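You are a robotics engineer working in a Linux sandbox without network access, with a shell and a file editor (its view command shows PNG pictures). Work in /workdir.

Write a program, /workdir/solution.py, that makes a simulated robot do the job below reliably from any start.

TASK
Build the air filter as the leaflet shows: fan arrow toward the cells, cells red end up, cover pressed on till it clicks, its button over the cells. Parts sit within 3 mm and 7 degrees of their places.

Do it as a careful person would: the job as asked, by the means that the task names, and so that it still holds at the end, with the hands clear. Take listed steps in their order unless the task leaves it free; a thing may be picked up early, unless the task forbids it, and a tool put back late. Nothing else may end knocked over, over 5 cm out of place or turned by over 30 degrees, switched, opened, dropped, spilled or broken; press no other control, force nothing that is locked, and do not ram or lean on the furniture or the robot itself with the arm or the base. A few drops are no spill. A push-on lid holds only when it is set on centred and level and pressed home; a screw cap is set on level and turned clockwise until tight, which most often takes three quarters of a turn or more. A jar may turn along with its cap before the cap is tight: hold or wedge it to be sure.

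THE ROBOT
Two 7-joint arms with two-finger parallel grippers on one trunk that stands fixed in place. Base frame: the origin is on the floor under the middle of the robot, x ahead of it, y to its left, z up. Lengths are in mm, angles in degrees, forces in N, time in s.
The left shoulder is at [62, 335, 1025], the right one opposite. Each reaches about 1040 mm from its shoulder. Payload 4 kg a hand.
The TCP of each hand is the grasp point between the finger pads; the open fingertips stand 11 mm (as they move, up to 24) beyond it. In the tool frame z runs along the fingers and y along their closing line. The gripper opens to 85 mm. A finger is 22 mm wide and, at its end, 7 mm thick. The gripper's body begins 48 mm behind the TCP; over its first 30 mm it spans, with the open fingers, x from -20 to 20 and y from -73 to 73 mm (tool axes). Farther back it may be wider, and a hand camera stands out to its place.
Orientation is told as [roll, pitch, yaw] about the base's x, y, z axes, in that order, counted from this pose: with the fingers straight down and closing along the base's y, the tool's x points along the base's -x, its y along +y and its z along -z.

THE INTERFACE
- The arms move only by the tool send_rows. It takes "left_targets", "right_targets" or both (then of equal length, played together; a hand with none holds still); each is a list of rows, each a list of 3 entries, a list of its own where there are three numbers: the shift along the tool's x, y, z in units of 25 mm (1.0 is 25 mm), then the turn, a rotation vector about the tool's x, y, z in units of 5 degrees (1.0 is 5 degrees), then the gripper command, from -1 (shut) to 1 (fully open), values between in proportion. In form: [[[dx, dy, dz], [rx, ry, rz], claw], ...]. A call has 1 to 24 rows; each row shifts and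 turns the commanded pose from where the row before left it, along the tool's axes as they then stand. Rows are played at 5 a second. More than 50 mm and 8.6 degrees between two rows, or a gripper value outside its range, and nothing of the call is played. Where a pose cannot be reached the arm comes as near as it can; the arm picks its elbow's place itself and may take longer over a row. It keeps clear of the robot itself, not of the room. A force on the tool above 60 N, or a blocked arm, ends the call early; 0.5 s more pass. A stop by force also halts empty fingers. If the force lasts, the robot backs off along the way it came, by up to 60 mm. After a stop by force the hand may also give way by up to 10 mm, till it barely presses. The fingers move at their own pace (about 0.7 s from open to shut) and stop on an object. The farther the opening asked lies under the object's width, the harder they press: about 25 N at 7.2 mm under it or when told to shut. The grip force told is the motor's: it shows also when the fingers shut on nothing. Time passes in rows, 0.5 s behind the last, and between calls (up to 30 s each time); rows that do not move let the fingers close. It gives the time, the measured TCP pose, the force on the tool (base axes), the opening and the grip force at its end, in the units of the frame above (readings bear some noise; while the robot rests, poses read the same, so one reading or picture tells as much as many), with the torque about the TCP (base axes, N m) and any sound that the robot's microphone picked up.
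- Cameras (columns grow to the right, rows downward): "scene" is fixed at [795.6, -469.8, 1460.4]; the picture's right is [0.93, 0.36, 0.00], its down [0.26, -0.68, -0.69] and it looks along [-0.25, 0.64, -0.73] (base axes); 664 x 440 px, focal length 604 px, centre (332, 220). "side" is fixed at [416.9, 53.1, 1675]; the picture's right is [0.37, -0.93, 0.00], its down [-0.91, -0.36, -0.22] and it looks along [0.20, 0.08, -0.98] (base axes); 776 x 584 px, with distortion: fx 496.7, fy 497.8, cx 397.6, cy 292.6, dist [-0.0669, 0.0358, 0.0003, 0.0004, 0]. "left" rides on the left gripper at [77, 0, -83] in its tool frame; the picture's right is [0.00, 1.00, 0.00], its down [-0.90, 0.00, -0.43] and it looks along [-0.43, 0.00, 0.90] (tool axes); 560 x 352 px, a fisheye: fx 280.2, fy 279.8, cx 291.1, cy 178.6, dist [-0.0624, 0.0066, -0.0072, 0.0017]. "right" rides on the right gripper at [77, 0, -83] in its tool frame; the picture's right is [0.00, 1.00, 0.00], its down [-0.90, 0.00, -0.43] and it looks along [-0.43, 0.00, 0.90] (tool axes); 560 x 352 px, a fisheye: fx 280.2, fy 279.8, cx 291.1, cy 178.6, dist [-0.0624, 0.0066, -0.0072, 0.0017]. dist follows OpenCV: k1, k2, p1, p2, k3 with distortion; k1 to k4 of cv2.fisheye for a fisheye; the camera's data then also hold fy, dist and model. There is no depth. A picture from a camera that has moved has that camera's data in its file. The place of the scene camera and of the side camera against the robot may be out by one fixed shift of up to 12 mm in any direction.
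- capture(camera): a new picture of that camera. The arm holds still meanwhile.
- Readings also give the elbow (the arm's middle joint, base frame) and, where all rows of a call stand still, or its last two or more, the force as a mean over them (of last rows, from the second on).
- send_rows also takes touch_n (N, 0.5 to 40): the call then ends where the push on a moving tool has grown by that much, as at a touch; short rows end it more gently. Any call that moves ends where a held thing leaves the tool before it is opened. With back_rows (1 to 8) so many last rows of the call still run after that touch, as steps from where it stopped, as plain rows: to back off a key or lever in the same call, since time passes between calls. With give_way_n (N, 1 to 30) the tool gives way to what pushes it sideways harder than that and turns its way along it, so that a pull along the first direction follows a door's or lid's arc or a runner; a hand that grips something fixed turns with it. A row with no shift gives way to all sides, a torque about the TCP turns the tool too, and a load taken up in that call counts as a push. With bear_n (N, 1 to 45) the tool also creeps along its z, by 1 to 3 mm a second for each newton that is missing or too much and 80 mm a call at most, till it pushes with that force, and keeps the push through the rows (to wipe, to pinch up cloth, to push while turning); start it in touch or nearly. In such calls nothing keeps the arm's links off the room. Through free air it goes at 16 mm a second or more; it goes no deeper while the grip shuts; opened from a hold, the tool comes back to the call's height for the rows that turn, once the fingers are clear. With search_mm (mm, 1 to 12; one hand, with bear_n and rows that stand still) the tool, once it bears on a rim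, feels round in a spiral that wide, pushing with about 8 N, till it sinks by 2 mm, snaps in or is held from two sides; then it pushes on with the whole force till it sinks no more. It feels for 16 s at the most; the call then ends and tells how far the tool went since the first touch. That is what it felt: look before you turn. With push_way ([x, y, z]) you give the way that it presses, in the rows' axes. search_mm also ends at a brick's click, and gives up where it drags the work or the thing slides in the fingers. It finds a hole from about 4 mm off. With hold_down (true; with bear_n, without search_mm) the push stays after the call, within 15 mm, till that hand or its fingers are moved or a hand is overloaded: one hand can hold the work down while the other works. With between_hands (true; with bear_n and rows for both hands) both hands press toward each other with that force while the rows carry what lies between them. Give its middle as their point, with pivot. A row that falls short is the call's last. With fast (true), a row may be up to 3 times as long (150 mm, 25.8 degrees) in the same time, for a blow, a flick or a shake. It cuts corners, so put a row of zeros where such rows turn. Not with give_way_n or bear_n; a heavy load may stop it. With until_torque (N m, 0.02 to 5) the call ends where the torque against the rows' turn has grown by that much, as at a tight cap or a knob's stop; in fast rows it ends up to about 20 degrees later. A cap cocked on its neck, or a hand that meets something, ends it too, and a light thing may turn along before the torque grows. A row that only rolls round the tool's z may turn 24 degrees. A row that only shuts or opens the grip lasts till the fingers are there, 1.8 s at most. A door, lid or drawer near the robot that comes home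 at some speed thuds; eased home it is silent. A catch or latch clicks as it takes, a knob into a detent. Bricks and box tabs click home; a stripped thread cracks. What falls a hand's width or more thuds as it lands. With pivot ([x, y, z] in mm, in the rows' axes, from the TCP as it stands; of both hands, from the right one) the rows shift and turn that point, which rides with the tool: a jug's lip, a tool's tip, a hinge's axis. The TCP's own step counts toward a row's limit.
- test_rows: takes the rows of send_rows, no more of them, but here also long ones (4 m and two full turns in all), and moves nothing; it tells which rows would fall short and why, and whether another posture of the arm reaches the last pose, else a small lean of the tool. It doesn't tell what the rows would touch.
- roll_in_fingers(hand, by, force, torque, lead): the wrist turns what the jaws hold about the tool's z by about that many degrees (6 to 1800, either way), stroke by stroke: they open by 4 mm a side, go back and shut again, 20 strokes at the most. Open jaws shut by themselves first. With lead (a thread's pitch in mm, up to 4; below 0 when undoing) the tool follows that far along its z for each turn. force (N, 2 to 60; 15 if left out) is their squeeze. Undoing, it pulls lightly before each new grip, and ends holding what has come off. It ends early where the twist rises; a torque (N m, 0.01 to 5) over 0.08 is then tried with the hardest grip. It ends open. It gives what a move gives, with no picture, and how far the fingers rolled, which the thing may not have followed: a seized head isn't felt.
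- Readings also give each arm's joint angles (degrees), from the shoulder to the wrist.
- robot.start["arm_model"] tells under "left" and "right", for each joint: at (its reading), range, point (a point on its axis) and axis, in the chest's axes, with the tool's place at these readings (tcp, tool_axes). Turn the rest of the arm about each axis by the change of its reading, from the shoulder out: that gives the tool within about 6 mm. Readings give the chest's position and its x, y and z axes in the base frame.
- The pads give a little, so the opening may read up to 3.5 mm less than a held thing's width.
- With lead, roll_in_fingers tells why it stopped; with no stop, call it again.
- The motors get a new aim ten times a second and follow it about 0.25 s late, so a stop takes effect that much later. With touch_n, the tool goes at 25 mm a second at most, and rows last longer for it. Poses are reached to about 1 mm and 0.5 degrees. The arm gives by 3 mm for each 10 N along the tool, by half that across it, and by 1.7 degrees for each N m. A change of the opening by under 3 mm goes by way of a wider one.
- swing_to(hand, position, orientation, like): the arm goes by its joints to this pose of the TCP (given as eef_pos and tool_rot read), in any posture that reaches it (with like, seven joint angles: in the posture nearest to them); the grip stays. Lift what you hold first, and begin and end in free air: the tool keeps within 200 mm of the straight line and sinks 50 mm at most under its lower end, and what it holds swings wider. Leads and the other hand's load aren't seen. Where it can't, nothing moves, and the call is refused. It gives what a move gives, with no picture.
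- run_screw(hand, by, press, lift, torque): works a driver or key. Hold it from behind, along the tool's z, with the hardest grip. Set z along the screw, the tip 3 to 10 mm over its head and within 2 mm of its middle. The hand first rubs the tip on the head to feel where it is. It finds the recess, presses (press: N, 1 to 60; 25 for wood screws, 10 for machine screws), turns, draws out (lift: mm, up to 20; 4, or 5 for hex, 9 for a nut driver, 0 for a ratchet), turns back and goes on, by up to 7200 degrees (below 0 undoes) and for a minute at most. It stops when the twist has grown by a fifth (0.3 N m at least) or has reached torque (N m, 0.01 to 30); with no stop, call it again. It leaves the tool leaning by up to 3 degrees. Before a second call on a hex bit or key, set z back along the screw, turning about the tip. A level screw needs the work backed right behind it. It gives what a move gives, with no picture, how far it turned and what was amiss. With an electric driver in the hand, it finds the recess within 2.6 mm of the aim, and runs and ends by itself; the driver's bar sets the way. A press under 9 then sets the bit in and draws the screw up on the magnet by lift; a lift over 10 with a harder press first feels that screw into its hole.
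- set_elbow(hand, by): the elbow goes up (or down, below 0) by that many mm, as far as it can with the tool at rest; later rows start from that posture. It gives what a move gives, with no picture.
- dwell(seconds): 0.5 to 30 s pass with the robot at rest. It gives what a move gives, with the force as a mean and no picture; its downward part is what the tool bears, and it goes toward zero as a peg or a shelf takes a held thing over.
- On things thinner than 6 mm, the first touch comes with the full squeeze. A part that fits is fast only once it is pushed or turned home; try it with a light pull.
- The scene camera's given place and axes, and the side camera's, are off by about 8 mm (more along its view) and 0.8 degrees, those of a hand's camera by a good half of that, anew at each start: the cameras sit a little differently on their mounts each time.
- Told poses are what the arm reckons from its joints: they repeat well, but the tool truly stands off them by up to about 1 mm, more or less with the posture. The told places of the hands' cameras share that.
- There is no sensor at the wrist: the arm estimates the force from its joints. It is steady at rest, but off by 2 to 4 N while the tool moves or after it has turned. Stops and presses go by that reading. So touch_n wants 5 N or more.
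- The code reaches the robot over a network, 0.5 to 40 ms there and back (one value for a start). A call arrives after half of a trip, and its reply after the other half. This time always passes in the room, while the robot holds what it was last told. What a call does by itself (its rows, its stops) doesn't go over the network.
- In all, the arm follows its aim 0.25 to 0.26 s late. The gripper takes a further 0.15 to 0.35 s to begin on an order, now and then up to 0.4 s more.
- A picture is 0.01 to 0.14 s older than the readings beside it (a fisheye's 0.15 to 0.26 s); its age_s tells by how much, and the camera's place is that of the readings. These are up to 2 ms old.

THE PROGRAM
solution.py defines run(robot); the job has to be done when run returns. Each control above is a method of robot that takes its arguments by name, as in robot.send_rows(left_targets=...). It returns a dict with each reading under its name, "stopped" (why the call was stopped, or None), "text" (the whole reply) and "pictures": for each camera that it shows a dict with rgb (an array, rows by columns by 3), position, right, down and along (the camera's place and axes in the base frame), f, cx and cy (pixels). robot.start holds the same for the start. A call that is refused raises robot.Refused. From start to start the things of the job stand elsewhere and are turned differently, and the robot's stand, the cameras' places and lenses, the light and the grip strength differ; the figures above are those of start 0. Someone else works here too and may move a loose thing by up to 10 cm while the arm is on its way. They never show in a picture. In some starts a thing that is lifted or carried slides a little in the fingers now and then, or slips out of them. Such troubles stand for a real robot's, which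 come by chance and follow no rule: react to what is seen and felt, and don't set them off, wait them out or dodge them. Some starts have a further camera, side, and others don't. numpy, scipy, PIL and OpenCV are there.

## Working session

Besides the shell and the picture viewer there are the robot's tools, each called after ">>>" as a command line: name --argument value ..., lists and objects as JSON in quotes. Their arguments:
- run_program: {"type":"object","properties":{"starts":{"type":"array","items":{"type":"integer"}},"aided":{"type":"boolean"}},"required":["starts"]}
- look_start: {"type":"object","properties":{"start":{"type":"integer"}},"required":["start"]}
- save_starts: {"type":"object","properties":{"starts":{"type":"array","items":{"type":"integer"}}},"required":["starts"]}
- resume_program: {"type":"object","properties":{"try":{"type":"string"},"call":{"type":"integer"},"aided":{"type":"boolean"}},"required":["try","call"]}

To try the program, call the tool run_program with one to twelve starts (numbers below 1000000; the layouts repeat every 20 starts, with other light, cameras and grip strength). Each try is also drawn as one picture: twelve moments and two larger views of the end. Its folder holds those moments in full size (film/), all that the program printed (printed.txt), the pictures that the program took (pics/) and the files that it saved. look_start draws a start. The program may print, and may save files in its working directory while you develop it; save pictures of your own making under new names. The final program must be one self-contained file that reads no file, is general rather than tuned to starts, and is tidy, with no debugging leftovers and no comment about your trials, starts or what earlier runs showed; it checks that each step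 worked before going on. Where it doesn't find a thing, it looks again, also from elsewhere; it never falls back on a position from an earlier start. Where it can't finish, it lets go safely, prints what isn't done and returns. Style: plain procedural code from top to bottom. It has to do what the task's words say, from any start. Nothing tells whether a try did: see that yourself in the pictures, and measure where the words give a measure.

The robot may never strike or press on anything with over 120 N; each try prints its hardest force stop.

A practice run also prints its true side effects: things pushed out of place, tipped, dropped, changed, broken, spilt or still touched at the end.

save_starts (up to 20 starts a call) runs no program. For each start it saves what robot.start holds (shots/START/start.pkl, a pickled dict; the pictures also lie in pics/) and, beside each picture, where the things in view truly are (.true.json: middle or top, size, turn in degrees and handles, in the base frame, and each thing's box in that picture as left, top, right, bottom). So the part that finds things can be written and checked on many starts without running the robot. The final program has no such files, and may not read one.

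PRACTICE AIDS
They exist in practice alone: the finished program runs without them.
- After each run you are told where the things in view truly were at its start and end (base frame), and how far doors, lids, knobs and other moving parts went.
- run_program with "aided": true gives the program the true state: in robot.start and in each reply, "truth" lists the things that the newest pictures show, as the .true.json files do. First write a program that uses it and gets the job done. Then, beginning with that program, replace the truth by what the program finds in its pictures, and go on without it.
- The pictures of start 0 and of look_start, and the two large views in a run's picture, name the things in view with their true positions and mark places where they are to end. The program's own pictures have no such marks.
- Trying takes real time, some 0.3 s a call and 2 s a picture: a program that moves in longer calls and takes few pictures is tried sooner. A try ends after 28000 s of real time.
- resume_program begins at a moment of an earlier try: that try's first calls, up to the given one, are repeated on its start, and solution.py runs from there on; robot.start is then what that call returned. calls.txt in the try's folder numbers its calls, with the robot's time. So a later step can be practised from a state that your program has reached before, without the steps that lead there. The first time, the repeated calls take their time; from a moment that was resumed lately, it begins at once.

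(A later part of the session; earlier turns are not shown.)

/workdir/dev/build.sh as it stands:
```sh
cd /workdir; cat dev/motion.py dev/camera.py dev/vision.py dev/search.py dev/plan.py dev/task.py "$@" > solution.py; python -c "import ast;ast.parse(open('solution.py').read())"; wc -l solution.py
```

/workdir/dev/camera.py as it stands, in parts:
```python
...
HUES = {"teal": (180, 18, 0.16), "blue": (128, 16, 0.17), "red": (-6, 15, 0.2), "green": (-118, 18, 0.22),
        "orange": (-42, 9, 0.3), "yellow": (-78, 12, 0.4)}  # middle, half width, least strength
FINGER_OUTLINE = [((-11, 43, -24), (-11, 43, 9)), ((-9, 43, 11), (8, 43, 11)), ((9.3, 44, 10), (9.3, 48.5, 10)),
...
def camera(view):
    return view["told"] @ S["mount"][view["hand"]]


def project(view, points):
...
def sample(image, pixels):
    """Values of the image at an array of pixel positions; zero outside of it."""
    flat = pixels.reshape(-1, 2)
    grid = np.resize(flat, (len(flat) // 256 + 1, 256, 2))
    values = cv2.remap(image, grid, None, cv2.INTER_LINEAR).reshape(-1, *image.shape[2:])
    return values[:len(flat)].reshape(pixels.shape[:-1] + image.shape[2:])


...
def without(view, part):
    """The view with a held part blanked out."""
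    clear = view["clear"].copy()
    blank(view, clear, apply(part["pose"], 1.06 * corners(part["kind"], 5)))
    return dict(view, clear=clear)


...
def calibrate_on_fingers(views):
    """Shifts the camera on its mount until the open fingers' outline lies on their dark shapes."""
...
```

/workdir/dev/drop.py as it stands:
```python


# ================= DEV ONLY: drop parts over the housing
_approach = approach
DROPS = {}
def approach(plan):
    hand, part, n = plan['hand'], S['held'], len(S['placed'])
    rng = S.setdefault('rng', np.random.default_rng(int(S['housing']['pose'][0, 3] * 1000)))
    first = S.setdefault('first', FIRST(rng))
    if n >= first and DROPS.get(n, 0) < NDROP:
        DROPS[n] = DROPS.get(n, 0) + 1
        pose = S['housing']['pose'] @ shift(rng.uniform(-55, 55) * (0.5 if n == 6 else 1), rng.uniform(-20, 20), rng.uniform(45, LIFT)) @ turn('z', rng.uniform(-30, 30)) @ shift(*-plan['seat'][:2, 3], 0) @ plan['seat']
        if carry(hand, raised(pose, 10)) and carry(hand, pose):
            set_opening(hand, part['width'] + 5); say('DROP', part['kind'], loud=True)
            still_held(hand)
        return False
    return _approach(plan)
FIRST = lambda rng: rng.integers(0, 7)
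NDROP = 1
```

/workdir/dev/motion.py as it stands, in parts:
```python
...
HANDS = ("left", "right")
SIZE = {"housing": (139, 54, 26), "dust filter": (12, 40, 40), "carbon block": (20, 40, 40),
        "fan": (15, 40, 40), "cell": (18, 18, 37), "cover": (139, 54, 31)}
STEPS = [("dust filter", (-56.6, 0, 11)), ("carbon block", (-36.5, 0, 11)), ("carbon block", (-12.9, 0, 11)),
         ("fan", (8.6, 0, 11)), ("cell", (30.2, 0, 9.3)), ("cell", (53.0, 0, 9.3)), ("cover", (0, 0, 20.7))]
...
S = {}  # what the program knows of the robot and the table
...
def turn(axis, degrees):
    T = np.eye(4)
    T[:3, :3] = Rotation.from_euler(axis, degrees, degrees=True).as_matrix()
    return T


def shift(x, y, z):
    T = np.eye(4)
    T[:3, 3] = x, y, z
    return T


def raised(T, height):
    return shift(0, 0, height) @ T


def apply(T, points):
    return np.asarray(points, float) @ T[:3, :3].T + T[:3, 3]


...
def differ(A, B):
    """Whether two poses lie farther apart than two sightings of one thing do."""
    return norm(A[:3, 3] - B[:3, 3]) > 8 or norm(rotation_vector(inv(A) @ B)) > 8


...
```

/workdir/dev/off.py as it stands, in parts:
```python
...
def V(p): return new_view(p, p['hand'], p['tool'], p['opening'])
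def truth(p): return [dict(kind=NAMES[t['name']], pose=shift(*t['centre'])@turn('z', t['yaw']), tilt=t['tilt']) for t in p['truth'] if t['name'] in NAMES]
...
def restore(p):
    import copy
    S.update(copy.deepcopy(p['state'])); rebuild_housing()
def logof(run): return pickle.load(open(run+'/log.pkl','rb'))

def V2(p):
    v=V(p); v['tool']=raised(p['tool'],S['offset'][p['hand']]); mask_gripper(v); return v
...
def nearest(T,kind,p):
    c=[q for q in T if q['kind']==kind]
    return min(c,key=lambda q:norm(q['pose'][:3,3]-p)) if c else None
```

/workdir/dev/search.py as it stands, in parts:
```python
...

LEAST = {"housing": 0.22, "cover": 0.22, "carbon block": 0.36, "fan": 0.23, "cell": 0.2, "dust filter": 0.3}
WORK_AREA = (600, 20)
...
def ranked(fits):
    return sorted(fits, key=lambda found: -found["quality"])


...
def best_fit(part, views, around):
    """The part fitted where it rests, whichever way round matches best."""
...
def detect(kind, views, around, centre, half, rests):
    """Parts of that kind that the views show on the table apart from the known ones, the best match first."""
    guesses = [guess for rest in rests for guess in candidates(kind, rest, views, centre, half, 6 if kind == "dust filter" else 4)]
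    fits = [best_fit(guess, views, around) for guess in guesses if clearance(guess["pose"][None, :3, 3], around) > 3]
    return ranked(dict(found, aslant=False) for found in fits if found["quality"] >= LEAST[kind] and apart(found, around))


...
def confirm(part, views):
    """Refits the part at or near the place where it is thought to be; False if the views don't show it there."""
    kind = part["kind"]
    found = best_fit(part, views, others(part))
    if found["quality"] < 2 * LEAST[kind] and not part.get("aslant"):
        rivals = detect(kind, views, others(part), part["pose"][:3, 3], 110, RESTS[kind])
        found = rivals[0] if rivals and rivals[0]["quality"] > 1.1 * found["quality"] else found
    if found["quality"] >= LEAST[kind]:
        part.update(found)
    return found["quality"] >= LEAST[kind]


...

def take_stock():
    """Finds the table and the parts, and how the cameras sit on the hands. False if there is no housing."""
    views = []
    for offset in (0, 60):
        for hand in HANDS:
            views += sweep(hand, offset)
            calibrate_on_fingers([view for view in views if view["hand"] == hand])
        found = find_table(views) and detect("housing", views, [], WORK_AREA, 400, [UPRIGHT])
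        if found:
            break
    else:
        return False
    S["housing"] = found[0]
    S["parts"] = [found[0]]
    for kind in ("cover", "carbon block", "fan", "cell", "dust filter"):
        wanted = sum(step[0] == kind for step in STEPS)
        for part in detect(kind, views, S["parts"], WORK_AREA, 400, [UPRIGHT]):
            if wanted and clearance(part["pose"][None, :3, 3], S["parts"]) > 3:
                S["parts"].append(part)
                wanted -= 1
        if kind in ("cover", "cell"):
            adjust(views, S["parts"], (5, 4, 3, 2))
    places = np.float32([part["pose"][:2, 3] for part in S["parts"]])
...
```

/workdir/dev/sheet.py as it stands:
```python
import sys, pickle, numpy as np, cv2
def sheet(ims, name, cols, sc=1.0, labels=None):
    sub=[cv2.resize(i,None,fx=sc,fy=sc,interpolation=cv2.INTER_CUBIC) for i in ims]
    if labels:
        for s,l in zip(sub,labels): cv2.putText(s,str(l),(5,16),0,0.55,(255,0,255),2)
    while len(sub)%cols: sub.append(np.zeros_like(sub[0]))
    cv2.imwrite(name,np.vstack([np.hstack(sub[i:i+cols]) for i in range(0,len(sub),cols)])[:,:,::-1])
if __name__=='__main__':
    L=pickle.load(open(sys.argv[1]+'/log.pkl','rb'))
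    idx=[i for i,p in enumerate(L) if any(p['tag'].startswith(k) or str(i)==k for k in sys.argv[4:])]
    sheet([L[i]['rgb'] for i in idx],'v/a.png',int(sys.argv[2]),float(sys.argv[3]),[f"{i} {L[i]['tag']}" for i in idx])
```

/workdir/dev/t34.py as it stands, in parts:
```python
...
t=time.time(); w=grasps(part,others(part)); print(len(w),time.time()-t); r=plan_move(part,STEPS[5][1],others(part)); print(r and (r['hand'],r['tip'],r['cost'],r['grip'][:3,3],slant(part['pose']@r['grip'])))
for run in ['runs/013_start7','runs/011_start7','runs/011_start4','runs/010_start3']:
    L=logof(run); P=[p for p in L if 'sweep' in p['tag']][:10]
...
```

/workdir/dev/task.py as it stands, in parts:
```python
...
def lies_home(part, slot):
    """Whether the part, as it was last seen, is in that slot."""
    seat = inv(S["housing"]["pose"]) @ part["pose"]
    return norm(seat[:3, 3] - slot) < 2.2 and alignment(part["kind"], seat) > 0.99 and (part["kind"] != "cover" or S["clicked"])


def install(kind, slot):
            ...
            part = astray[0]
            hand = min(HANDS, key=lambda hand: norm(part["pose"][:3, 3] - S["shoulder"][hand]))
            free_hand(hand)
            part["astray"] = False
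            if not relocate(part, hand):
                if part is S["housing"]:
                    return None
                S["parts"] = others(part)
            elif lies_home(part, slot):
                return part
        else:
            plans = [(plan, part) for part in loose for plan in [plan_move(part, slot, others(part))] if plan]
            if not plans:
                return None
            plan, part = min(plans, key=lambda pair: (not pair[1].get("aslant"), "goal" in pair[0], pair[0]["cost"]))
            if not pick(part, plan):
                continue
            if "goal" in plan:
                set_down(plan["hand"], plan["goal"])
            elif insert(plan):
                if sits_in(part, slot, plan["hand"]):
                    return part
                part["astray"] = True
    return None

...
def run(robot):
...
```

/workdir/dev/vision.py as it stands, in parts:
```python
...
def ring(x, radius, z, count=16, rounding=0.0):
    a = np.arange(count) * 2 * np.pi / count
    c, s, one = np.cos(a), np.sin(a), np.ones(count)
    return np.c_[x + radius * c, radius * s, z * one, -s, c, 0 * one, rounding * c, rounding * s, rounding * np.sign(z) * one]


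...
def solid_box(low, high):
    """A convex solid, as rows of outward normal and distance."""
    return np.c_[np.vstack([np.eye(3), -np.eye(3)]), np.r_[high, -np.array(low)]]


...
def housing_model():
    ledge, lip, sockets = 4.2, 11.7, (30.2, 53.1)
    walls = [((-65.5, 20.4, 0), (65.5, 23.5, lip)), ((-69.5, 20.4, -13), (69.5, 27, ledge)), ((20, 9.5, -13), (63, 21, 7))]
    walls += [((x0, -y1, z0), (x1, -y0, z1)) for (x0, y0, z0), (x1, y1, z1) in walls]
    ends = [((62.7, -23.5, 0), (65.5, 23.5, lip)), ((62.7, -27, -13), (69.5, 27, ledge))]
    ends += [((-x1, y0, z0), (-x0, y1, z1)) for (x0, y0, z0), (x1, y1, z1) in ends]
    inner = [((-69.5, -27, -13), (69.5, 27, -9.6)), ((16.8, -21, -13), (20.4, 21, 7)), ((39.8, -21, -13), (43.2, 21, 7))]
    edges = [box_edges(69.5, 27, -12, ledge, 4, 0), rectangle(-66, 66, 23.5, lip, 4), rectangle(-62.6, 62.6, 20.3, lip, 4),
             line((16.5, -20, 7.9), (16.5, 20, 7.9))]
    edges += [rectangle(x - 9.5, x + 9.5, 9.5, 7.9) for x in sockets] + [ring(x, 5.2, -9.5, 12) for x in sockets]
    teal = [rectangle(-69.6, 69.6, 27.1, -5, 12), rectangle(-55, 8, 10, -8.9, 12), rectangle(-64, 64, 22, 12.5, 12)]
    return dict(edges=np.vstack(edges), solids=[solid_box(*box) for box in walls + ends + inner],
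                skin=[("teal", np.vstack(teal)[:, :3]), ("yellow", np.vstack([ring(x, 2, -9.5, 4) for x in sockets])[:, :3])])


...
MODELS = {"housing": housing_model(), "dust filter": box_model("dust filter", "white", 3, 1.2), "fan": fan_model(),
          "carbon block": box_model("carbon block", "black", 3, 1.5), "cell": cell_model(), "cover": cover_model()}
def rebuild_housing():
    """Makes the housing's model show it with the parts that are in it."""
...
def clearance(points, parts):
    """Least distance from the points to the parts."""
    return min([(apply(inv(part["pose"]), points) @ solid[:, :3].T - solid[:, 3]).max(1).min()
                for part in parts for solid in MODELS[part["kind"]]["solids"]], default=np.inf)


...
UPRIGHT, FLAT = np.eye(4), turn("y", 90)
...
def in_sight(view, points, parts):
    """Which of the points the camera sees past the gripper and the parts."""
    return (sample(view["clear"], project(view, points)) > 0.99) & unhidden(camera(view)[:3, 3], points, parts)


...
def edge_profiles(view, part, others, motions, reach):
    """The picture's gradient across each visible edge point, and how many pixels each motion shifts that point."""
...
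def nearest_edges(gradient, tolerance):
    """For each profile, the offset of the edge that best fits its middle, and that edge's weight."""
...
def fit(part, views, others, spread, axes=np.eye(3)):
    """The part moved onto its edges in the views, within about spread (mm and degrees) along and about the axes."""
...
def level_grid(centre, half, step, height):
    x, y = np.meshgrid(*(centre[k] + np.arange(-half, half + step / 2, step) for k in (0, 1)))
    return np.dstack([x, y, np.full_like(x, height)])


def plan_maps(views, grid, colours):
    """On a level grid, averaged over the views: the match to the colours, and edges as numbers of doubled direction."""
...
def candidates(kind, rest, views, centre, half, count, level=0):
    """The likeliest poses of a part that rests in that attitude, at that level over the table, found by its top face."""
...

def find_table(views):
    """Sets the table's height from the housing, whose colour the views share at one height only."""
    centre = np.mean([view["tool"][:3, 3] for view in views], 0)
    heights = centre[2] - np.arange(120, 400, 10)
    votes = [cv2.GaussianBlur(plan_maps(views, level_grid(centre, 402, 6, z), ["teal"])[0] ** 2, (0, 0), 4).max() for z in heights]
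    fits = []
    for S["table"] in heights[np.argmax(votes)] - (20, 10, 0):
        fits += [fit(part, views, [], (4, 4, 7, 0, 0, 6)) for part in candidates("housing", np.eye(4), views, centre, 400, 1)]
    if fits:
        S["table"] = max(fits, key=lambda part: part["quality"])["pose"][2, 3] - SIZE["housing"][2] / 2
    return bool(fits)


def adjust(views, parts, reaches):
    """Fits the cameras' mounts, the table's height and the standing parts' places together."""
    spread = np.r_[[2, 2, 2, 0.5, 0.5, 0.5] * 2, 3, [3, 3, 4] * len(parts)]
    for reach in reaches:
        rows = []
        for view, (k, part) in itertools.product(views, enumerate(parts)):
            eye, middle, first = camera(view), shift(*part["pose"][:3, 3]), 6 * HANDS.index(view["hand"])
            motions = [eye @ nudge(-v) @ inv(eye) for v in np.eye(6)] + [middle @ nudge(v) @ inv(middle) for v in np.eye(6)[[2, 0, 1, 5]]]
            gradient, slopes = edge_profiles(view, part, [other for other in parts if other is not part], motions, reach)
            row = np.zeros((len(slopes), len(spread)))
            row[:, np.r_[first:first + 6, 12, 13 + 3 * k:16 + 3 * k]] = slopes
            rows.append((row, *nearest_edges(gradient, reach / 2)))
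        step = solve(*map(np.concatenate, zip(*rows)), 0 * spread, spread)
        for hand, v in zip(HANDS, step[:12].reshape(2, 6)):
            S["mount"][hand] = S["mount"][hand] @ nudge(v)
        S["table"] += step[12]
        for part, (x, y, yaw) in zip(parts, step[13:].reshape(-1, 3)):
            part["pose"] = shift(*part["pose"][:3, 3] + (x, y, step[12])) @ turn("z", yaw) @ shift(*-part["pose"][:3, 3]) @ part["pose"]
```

```bash
cd /workdir; python - <<'E'
s=open('/workdir/dev/vision.py').read()
a=s.index('def find_table('); b=s.index('def adjust(')
s=s[:a]+s[b:]
open('/workdir/dev/vision.py','w').write(s)
s=open('/workdir/dev/search.py').read()
s=s.replace('''def take_stock():''','''def find_housing(views):
    """The housing, or None. It also gives the table's height, as the views share its colour at one height only."""
    centre = np.mean([view["tool"][:3, 3] for view in views], 0)
    heights = centre[2] - np.arange(120, 400, 10)
    votes = [cv2.GaussianBlur(plan_maps(views, level_grid(centre, 402, 6, z), ["teal"])[0] ** 2, (0, 0), 4).max() for z in heights]
    guesses = []
    for S["table"] in heights[np.argmax(votes)] - (20, 10, 0):
        guesses += [guess for yaw in (0, 180) for guess in candidates("housing", turn("z", yaw), views, centre, 400, 1)]
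    if not guesses:
        return None
    housing = ranked(fit(guess, views, [], (4, 4, 7, 0, 0, 6)) for guess in guesses)[0]
    S["table"] = housing["pose"][2, 3] - SIZE["housing"][2] / 2
    adjust(views, [housing], (5, 4, 3, 2))
    housing = best_fit(housing, views, [])
    return housing if housing["quality"] > 0.7 * LEAST["housing"] else None


def take_stock():''')
s=s.replace('''        found = find_table(views) and detect("housing", views, [], WORK_AREA, 400, [UPRIGHT])
        if found:
            break
    else:
        return False
    S["housing"] = found[0]
    S["parts"] = [found[0]]
''','''        S["housing"] = find_housing(views)
        if S["housing"]:
            break
    else:
        return False
    S["parts"] = [S["housing"]]
''')
open('/workdir/dev/search.py','w').write(s)
E
cat > dev/t36.py <<'E'
exec(open('dev/off.py').read())
import multiprocessing
def one(run):
    L=logof(run); P=[p for p in L if 'sweep' in p['tag']][:10]
    if len(P)<10: return ''
    S.update(placed=[],held=None,offset={h:0 for h in HANDS}); rebuild_housing(); S['mount']={h:np.eye(4) for h in HANDS}; views=[V(p) for p in P]
    for h in HANDS: calibrate_on_fingers([v for v in views if v['hand']==h])
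    h=find_housing(views); T=[t for p in P for t in truth(p)]
    S['parts']=[h]
    for kind in ("cover", "carbon block", "fan", "cell", "dust filter"):
        wanted = sum(step[0] == kind for step in STEPS); rest=[]
        for part in detect(kind, views, S["parts"], WORK_AREA, 400, [UPRIGHT]):
            if clearance(part["pose"][None, :3, 3], S["parts"]) > 3:
                if wanted: S["parts"].append(part); wanted -= 1
                else: rest.append('%s%.2f'%(kind[:3],part['quality']))
        if kind in ("cover", "cell"): adjust(views, S["parts"], (5, 4, 3, 2))
    def sh(p):
        t=nearest(T,p['kind'],p['pose'][:3,3]); bad=p['kind'] in('housing','fan','cover') and (p['pose'][:3,0]@t['pose'][:3,0]<0.99 or p['pose'][2,2]<0.9)
        return '%s %.2f/%.0f%s'%(p['kind'][:3],p['quality'],norm(t['pose'][:2,3]-p['pose'][:2,3]),'FLIP'*int(bad))
    return run[5:].ljust(12)+' %.1f '%S['table']+' '.join(sh(p) for p in S['parts'])+' '+' '.join(rest)
cv2.setNumThreads(1)
with multiprocessing.Pool(2) as pool:
    for r in pool.imap(one,sys.argv[1:]): print(r,flush=True)
E
OMP_NUM_THREADS=1 OPENBLAS_NUM_THREADS=1 python dev/t36.py runs/010_* runs/011_* runs/013_start7
```

```text
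010_start0   730.4 hou 0.42/0 cov 0.70/1 car 0.76/2 car 0.74/2 fan 0.55/2 cel 0.60/0 cel 0.60/1 dus 0.71/1 dus0.32
010_start1   731.5 hou 0.51/1 cov 0.62/1 car 0.77/1 car 0.76/1 fan 0.70/1 cel 0.57/1 cel 0.57/1 dus 0.75/1 dus0.36 dus0.35
010_start12  727.0 hou 0.51/1 cov 0.70/4 car 0.68/2 car 0.64/1 fan 0.54/3 cel 0.56/2 cel 0.47/4 dus 0.72/3 
010_start13  728.5 hou 0.56/1 cov 0.81/1 car 0.77/1 car 0.75/1 fan 0.56/1 cel 0.70/0 cel 0.68/1 dus 0.76/1 dus0.36 dus0.31
010_start3   730.5 hou 0.47/1 cov 0.71/1 car 0.67/0 car 0.57/1 fan 0.42/1FLIP cel 0.53/1 cel 0.44/2 dus 0.76/2 dus0.35
010_start6   730.6 hou 0.53/1 cov 0.72/2 car 0.78/1 car 0.72/0 fan 0.57/1 cel 0.60/3 cel 0.57/3 dus 0.70/3 dus0.38 dus0.33
011_start10  730.8 hou 0.50/0 cov 0.75/1 car 0.80/1 car 0.76/1 fan 0.65/1 cel 0.67/1 cel 0.59/1 dus 0.79/0 dus0.42 dus0.35 dus0.31
011_start11  730.3 hou 0.47/1 cov 0.70/1 car 0.70/0 car 0.56/1 fan 0.54/1 cel 0.59/0 cel 0.54/0 dus 0.65/1 
011_start14  732.6 hou 0.50/0 cov 0.65/2 car 0.73/1 car 0.71/1 fan 0.55/1 cel 0.59/1 cel 0.54/1 dus 0.71/1 dus0.32
011_start15  732.0 hou 0.60/1 cov 0.74/1 car 0.78/0 car 0.72/1 fan 0.62/1 cel 0.71/1 cel 0.63/1 dus 0.81/1 dus0.37 dus0.37
011_start17  732.3 hou 0.45/1 cov 0.83/0 car 0.74/2 car 0.73/1 fan 0.65/0 cel 0.65/1 cel 0.62/1 dus 0.76/2 dus0.39 dus0.37 dus0.34
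011_start18  730.9 hou 0.58/1 cov 0.79/0 car 0.80/1 car 0.72/0 fan 0.61/0 cel 0.67/1 cel 0.65/1 dus 0.74/1 dus0.41 dus0.39
011_start2   732.3 hou 0.60/1 cov 0.86/1 car 0.83/0 car 0.81/1 fan 0.69/1 cel 0.66/1 cel 0.63/1 dus 0.75/2 dus0.41 dus0.33
011_start4   729.9 hou 0.54/0 cov 0.77/1 car 0.77/0 car 0.67/1 fan 0.49/1 cel 0.59/1 cel 0.55/1 dus 0.70/1 dus0.36
011_start5   732.7 hou 0.57/1 cov 0.82/1 car 0.81/1 car 0.78/1 fan 0.67/1 cel 0.60/0 cel 0.58/1 dus 0.74/1 dus0.37
011_start7   727.5 hou 0.22/1 cov 0.50/2 car 0.73/1 car 0.73/1 fan 0.53/1 cel 0.56/3 cel 0.55/1 dus 0.70/1 dus0.31
011_start8   730.1 hou 0.54/0 cov 0.68/1 car 0.78/0 car 0.72/1 fan 0.60/1 cel 0.63/1 cel 0.61/0 dus 0.71/1 dus0.45 dus0.44
011_start9   731.5 hou 0.49/0 cov 0.79/1 car 0.78/1 car 0.76/1 fan 0.43/1 cel 0.65/1 cel 0.56/1 dus 0.74/1 dus0.43 dus0.38 dus0.37
013_start7   729.6 hou 0.27/1 cov 0.50/2 car 0.74/1 car 0.73/1 fan 0.52/1 cel 0.57/1 cel 0.56/3 dus 0.71/1 dus0.31
```

```bash
cd /workdir; cat > dev/t37.py <<'E'
exec(open('dev/off.py').read())
for run in ['runs/011_start7','runs/011_start4']:
    L=logof(run); P=[p for p in L if 'sweep' in p['tag']][:10]
    S.update(placed=[],held=None,offset={h:0 for h in HANDS}); rebuild_housing(); S['mount']={h:np.eye(4) for h in HANDS}; views=[V(p) for p in P]
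    for h in HANDS: calibrate_on_fingers([v for v in views if v['hand']==h])
    h=find_housing(views)
    for v in views:
        g=edge_profiles(v,h,[],[np.eye(4)],2)[0]; o='%s %d edge %.2f'%(v['hand'],len(g),nearest_edges(g,1.0)[1].mean() if len(g) else 0)
        for c,s in MODELS['housing']['skin']:
            pts=apply(h['pose'],s); k=in_sight(v,pts,[h]); o+=' %s %d %.2f'%(c,k.sum(),sample(v['colours'][c],project(v,pts))[k].sum()/max(1,k.sum()))
        print(o)
    if run.endswith('7'): sheet([p['rgb'] for p in P[:2]+P[5:7]],'v/a.png',2,1.2,['']*4)
E
python dev/t37.py
```

```text
left 221 edge 0.72 teal 37 0.94 yellow 0 0.00
left 379 edge 0.57 teal 57 0.82 yellow 0 0.00
left 379 edge 0.61 teal 59 0.78 yellow 0 0.00
left 210 edge 0.60 teal 41 0.93 yellow 2 1.00
left 350 edge 0.67 teal 51 0.98 yellow 2 0.00
right 388 edge 0.41 teal 61 0.76 yellow 6 0.00
right 372 edge 0.31 teal 56 0.69 yellow 6 0.00
right 351 edge 0.56 teal 56 0.82 yellow 1 0.00
right 389 edge 0.55 teal 59 0.88 yellow 1 0.00
right 354 edge 0.55 teal 51 0.96 yellow 6 0.00
left 343 edge 0.72 teal 49 0.88 yellow 0 0.00
left 351 edge 0.70 teal 61 0.69 yellow 6 0.18
left 391 edge 0.71 teal 61 0.61 yellow 8 1.00
left 408 edge 0.71 teal 61 0.82 yellow 8 0.29
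left 353 edge 0.71 teal 59 0.78 yellow 0 0.00
right 346 edge 0.79 teal 57 0.88 yellow 0 0.00
right 211 edge 0.77 teal 40 0.86 yellow 0 0.00
right 355 edge 0.78 teal 51 0.94 yellow 6 0.00
right 398 edge 0.76 teal 56 0.82 yellow 8 1.00
right 365 edge 0.73 teal 57 0.80 yellow 0 0.00
```

View /workdir/v/a.png

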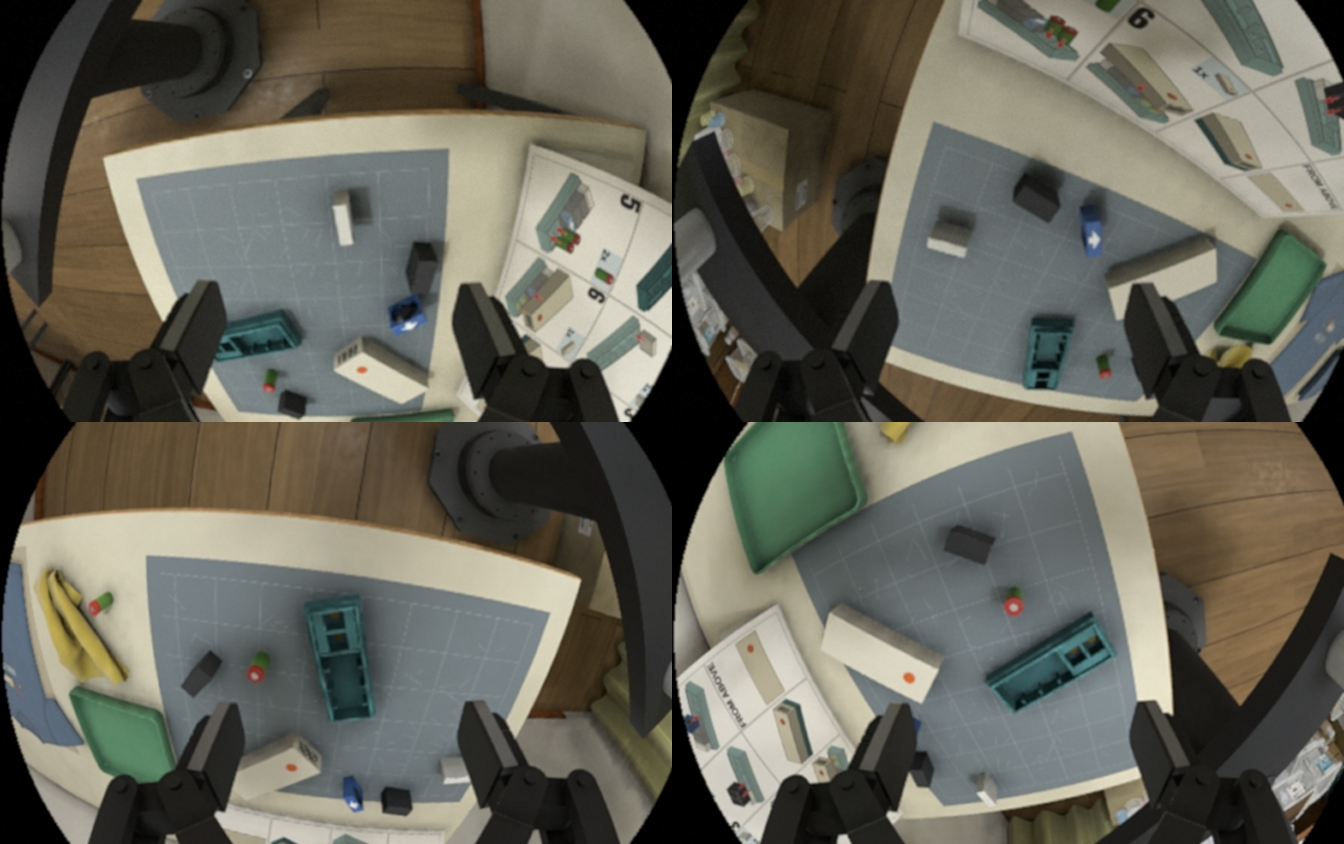

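```bash
cd /workdir; cat > dev/t38.py <<'E'
exec(open('dev/off.py').read())
import multiprocessing
def one(run):
    L=logof(run); k=next(i for i,p in enumerate(L) if p['tag'].startswith('pick')); restore(L[k]); h=S['parts'][0]; out=run[5:].ljust(12)
    sets=[[V2(p) for p in L[:10]]]+[[V2(p)] for p in L[k-10:k]]
    for yellow in (1,0):
        if not yellow: MODELS['housing']['skin']=MODELS['housing']['skin'][:1]
        R=[]
        for views in sets:
            a,b=[fit(dict(h,pose=h['pose']@turn('z',y)),views,[],(4,4,0,0,0,6)) for y in (0,180)]
            if a['seen']>150: R.append((a['quality'],a['quality']/b['quality']))
        R=np.array(R); out+=' | survey q%.2f r%.2f single min q%.2f r%.2f med r%.2f'%(*R[0],*R[1:].min(0),np.median(R[1:,1]))
    return out
cv2.setNumThreads(1)
with multiprocessing.Pool(2) as pool:
    for r in pool.imap(one,sys.argv[1:]): print(r,flush=True)
E
OMP_NUM_THREADS=1 OPENBLAS_NUM_THREADS=1 python dev/t38.py runs/010_* runs/011_*
```

```text
010_start0   | survey q0.55 r4.81 single min q0.51 r1.05 med r1.16 | survey q0.59 r1.24 single min q0.58 r1.08 med r1.19
010_start1   | survey q0.53 r3.79 single min q0.59 r1.17 med r1.24 | survey q0.69 r1.21 single min q0.67 r1.17 med r1.19
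010_start12  | survey q0.45 r3.77 single min q0.40 r0.79 med r1.59 | survey q0.58 r1.18 single min q0.58 r1.15 med r1.25
010_start13  | survey q0.54 r4.18 single min q0.42 r0.80 med r1.20 | survey q0.62 r1.22 single min q0.55 r1.10 med r1.21
010_start3   | survey q0.58 r4.33 single min q0.37 r1.08 med r1.25 | survey q0.67 r1.21 single min q0.59 r1.10 med r1.25
010_start6   | survey q0.48 r4.22 single min q0.51 r0.92 med r1.22 | survey q0.58 r1.20 single min q0.57 r1.10 med r1.23
011_start10  | survey q0.50 r3.78 single min q0.01 r0.58 med r1.09 | survey q0.67 r1.21 single min q0.01 r0.83 med r1.09
011_start11  | survey q0.46 r3.43 single min q0.41 r0.82 med r1.14 | survey q0.62 r1.20 single min q0.49 r1.06 med r1.14
011_start14  | survey q0.49 r3.86 single min q0.47 r1.04 med r1.21 | survey q0.61 r1.21 single min q0.47 r1.04 med r1.20
011_start15  | survey q0.65 r3.94 single min q0.45 r1.04 med r1.20 | survey q0.75 r1.20 single min q0.59 r1.03 med r1.23
011_start17  | survey q0.44 r3.38 single min q0.55 r1.10 med r1.20 | survey q0.64 r1.22 single min q0.58 r1.07 med r1.20
011_start18  | survey q0.60 r4.75 single min q0.42 r1.28 med r2.12 | survey q0.64 r1.22 single min q0.50 r1.14 med r1.26
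011_start2   | survey q0.58 r4.32 single min q0.46 r1.13 med r1.62 | survey q0.68 r1.22 single min q0.65 r1.13 med r1.28
011_start4   | survey q0.53 r4.11 single min q0.40 r1.18 med r1.95 | survey q0.61 r1.21 single min q0.48 r1.19 med r1.25
011_start5   | survey q0.55 r4.40 single min q0.48 r1.12 med r1.26 | survey q0.70 r1.23 single min q0.63 r1.11 med r1.23
011_start7   | survey q0.30 r2.71 single min q0.41 r1.17 med r1.59 | survey q0.58 r1.23 single min q0.52 r1.17 med r1.28
011_start8   | survey q0.57 r4.40 single min q0.42 r1.02 med r1.29 | survey q0.65 r1.20 single min q0.61 r1.02 med r1.25
011_start9   | survey q0.49 r3.40 single min q0.50 r1.03 med r1.22 | survey q0.58 r1.19 single min q0.54 r1.03 med r1.18
```

```bash
cd /workdir; python - <<'E'
s=open('/workdir/dev/vision.py').read()
s=s.replace(''', ("yellow", np.vstack([ring(x, 2, -9.5, 4) for x in sockets])[:, :3])])''','])')
s=s.replace('''    return dict(edges=np.vstack(edges), solids=[solid_box(*box) for box in walls + ends + inner],
                skin=[("teal", np.vstack(teal)[:, :3])])''','''    return dict(edges=np.vstack(edges), solids=[solid_box(*box) for box in walls + ends + inner], skin=[("teal", np.vstack(teal)[:, :3])])''')
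open('/workdir/dev/vision.py','w').write(s)
s=open('/workdir/dev/camera.py').read()
s=s.replace(''', "yellow": (-78, 12, 0.4)}''','}')
open('/workdir/dev/camera.py','w').write(s)
E
cat > dev/t39.py <<'E'
exec(open('dev/off.py').read())
import multiprocessing
def one(run):
    L=logof(run); R=[]
    for i,p in enumerate(L):
        if 'approach' in p['tag'] and 'relocate' not in p['tag'] and p['state']['held']:
            restore(p); h=S['parts'][0]; held=S['held']; t=nearest(truth(p),'housing',h['pose'][:3,3])
            if not t: continue
            first='approach' not in L[i-1]['tag']
            held['pose']=p['tool']@held['in hand']; v=without(V(p),held); h=dict(h,pose=raised(t['pose'],h['pose'][2,3]-743))
            f=lambda T:fit(dict(h,pose=h['pose']@T),[v],[],(4,4,0,0,0,6))
            a=f(np.eye(4)); bad=[f(T) for T in (shift(20,0,0),shift(-20,0,0),shift(0,15,0),shift(45,0,0),turn('z',25))] if first else []
            R.append((first,len(S['placed']),a['quality'],a['seen'],f(turn('z',180))['quality']/a['quality'],max([b['quality'] for b in bad if differ(b['pose'],a['pose'])],default=0)))
    R=np.array(R); A=R[R[:,0]==1]; B=R[R[:,0]==0]
    return run[5:].ljust(12)+'beside q %s flip %.2f wrong %s seen %d| over min q %.2f seen %d'%(A[:,2].round(2),A[:,4].max(),A[:,5].max().round(2),A[:,3].min(),B[:,2].min(),B[:,3].min())
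cv2.setNumThreads(1)
with multiprocessing.Pool(2) as pool:
    for r in pool.imap(one,sys.argv[1:]): print(r,flush=True)
E
OMP_NUM_THREADS=1 OPENBLAS_NUM_THREADS=1 python dev/t39.py runs/010_* runs/011_*
```

```text
multiprocessing.pool.RemoteTraceback: 
"""
Traceback (most recent call last):
  File "/workdir/dev/t39.py", line 13, in one
    R.append((first,len(S['placed']),a['quality'],a['seen'],f(turn('z',180))['quality']/a['quality'],max([b['quality'] for b in bad if differ(b['pose'],a['pose'])],default=0)))
                                                            ~~~~~~~~~~~~~~~~~~~~~~~~~~~^~~~~~~~~~~~~
ZeroDivisionError: float division by zero
"""

The above exception was the direct cause of the following exception:

Traceback (most recent call last):
  File "/workdir/dev/t39.py", line 18, in <module>
    for r in pool.imap(one,sys.argv[1:]): print(r,flush=True)
             ~~~~~~~~~^^^^^^^^^^^^^^^^^^
ZeroDivisionError: float division by zero
```

```bash
cd /workdir; sed -i "s|/a\['quality'\],max|/(a['quality']+1e-6),max|" dev/t39.py; OMP_NUM_THREADS=1 OPENBLAS_NUM_THREADS=1 python dev/t39.py runs/010_* runs/011_* 2>&1 | tail -20
```

```text
"""
Traceback (most recent call last):
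  File "/workdir/dev/t39.py", line 14, in one
    R=np.array(R); A=R[R[:,0]==1]; B=R[R[:,0]==0]
                       ~^^^^^
IndexError: too many indices for array: array is 1-dimensional, but 2 were indexed
"""

The above exception was the direct cause of the following exception:

Traceback (most recent call last):
  File "/workdir/dev/t39.py", line 18, in <module>
    for r in pool.imap(one,sys.argv[1:]): print(r,flush=True)
             ~~~~~~~~~^^^^^^^^^^^^^^^^^^
IndexError: too many indices for array: array is 1-dimensional, but 2 were indexed
```

```bash
cd /workdir; grep PIC runs/010_start0/notes.txt | sed -n 21,30p;  grep PIC runs/011_start4/notes.txt | sed -n 21,30p
```

```text
124 PIC 20 pick<install<run
131 PIC 21 pick<install<run
140 PIC 22 load<approach
145 PIC 23 load<approach
155 PIC 24 install<run<run
163 PIC 25 pick<install<run
171 PIC 26 pick<install<run
181 PIC 27 load<approach
186 PIC 28 load<approach
194 PIC 29 install<run<run
125 PIC 20 pick<install<run
133 PIC 21 pick<install<run
142 PIC 22 load<approach
147 PIC 23 load<approach
152 PIC 24 load<push_home
159 PIC 25 install<run<run
164 PIC 26 pick<install<run
171 PIC 27 pick<install<run
178 PIC 28 load<approach
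184 PIC 29 load<approach
```

```bash
cd /workdir; sed -i "s|    R=np.array(R); A|    if not R: return ''\n    R=np.array(R); A|" dev/t39.py; OMP_NUM_THREADS=1 OPENBLAS_NUM_THREADS=1 python dev/t39.py runs/010_* runs/011_* 2>&1 | tail -20
```

```text
010_start0  beside q [0.65 0.57 0.65 0.64 0.67 0.49 0.66] flip 0.71 wrong 0.46 seen 145| over min q 0.00 seen 0
010_start1  beside q [0.73 0.72 0.65 0.63 0.59 0.58 0.57] flip 0.75 wrong 0.54 seen 165| over min q 0.00 seen 0
010_start12 beside q [0.73 0.66 0.61 0.45 0.64 0.56 0.55] flip 0.75 wrong 0.6 seen 240| over min q 0.00 seen 0
010_start13 beside q [0.66 0.58 0.59 0.65 0.58 0.55 0.63] flip 0.69 wrong 0.47 seen 115| over min q 0.00 seen 0
010_start3  beside q [0.71 0.61 0.63 0.68 0.63 0.56 0.61] flip 0.75 wrong 0.6 seen 268| over min q 0.00 seen 0
010_start6  beside q [0.75 0.75 0.66 0.7  0.67 0.6  0.57 0.6 ] flip 0.71 wrong 0.5 seen 125| over min q 0.00 seen 0
011_start10 beside q [0.62 0.68 0.62 0.68 0.63 0.49 0.61] flip 0.72 wrong 0.4 seen 171| over min q 0.00 seen 0
011_start11 beside q [0.58 0.63 0.61 0.57 0.58 0.55 0.49] flip 0.73 wrong 0.44 seen 159| over min q 0.00 seen 0
011_start14 beside q [0.73 0.69 0.65 0.59 0.54 0.57 0.63] flip 0.75 wrong 0.59 seen 165| over min q 0.00 seen 0

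011_start17 beside q [0.79 0.75 0.73 0.5  0.67 0.53 0.6 ] flip 0.74 wrong 0.62 seen 162| over min q 0.00 seen 0
011_start18 beside q [0.71 0.66 0.68 0.7  0.62 0.58 0.57 0.58] flip 0.71 wrong 0.57 seen 147| over min q 0.00 seen 0
011_start2  beside q [0.71 0.68 0.72 0.63 0.61 0.47 0.48] flip 0.75 wrong 0.54 seen 151| over min q 0.00 seen 0
011_start4  beside q [0.74 0.7  0.69 0.63 0.62 0.65 0.63 0.58 0.61] flip 0.72 wrong 0.49 seen 183| over min q 0.00 seen 0
011_start5  beside q [0.7  0.63 0.65 0.68 0.62 0.48 0.58] flip 0.73 wrong 0.53 seen 161| over min q 0.00 seen 0
011_start7  beside q [0.73 0.67 0.63 0.49 0.56 0.54 0.57] flip 0.74 wrong 0.56 seen 180| over min q 0.00 seen 0
011_start8  beside q [0.71 0.78 0.65 0.7  0.63 0.58 0.67] flip 0.76 wrong 0.6 seen 270| over min q 0.00 seen 0
011_start9  beside q [0.71 0.64 0.58 0.62 0.6  0.57 0.56] flip 0.74 wrong 0.57 seen 166| over min q 0.00 seen 0
```

```bash
cd /workdir; python - <<'E'
s=open('/workdir/dev/search.py').read()
s=s.replace('"housing": 0.22, "cover": 0.22','"housing": 0.26, "cover": 0.28').replace('> 0.7 * LEAST["housing"]','>= LEAST["housing"]')
s=s.replace('''    if found["quality"] < 2 * LEAST[kind] and not part.get("aslant"):
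''','''    if not part.get("aslant"):
''')
open('/workdir/dev/search.py','w').write(s)
s=open('/workdir/dev/task.py').read()
s=s.replace('''            elif lies_home(part, slot):
                return part
        else:
''','''            elif part is not S["housing"] and lies_home(part, slot):
                return part
        elif kind == "cover" and S["clicked"]:
            return None
        else:
''')
open('/workdir/dev/task.py','w').write(s)
E
cat > dev/t40.py <<'E'
exec(open('dev/off.py').read())
import multiprocessing
# replay every confirm offline
def one(run):
    L=logof(run); out=[]; t0=time.time(); n=0
    for i,p in enumerate(L):
        held=p['state']['held']
        if p['tag'].startswith('pick') and not held or 'approach' in p['tag'] and 'relocate' not in p['tag'] and 'approach' not in L[i-1]['tag']:
            restore(p); S['housing']=S['parts'][0]; v=V(p)
            if held: part=S['housing']; S['held']['pose']=p['tool']@held['in hand']; v=without(v,S['held'])
            else: part=min([q for q in S['parts'] if q['kind']==STEPS[len(S['placed'])][0]],key=lambda q:norm(q['pose'][:2,3]-p['tool'][:2,3]))
            before=part['pose'].copy(); r=confirm(part,[v]); t=nearest(truth(p),part['kind'],part['pose'][:3,3]); n+=1
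            e=norm(t['pose'][:2,3]-part['pose'][:2,3]) if t else -1
            bad=t and part['kind'] in('housing','fan','cover') and t['tilt']<20 and (part['pose'][:3,0]@t['pose'][:3,0]<0.99 or part['pose'][2,2]<0.9)
            if not r or e>2.5 or bad or differ(before,part['pose']): out.append('%d %s %s q%.2f e%.1f moved %.0f %s'%(i,part['kind'],r,part['quality'],e,norm(before[:3,3]-part['pose'][:3,3]),'FLIP'*bool(bad)))
    return run[5:].ljust(12)+' %.1fs '%((time.time()-t0)/max(n,1))+' | '.join(out)
cv2.setNumThreads(1)
with multiprocessing.Pool(2) as pool:
    for r in pool.imap(one,sys.argv[1:]): print(r,flush=True)
E
OMP_NUM_THREADS=1 OPENBLAS_NUM_THREADS=1 python dev/t40.py runs/010_* runs/011_* 2>&1 | tail -20
```

```text
010_start0   0.7s 50 cover True q0.81 e16.7 moved 72  | 51 cover True q0.91 e1.1 moved 17 
010_start1   0.6s 
010_start12  0.5s 
010_start13  0.6s 
010_start3   0.6s 36 fan True q0.72 e0.6 moved 0 
010_start6   0.6s 
011_start10  0.6s 22 housing True q0.62 e0.8 moved 74 
011_start11  0.5s 
011_start14  0.5s 
011_start15  0.3s 25 dust filter True q0.80 e1.0 moved 1  | 26 dust filter True q0.70 e2.1 moved 13  | 27 dust filter True q0.78 e0.8 moved 11  | 28 dust filter True q0.83 e0.9 moved 14  | 29 dust filter True q0.86 e0.8 moved 0  | 30 dust filter True q0.86 e0.8 moved 13  | 32 dust filter True q0.77 e1.0 moved 12  | 34 dust filter True q0.82 e0.6 moved 11 
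011_start17  0.6s 
011_start18  0.6s 
011_start2   0.5s 
011_start4   0.5s 
011_start5   0.5s 
011_start7   0.5s 
011_start8   0.5s 
011_start9   0.5s 
```

```bash
cd /workdir; python - <<'E'
s=open('/workdir/dev/task.py').read()
s=s.replace('''            if not plans:
                return None
            plan, part''','''            if not plans:
                for part in loose:
                    part["astray"] = True
                continue
            plan, part''')
open('/workdir/dev/task.py','w').write(s)
E
sed -i 's/^FIRST = .*/FIRST = lambda rng: 3/' dev/drop.py; sh dev/build.sh dev/debug.py dev/drop.py
```

```text
1326 solution.py
```

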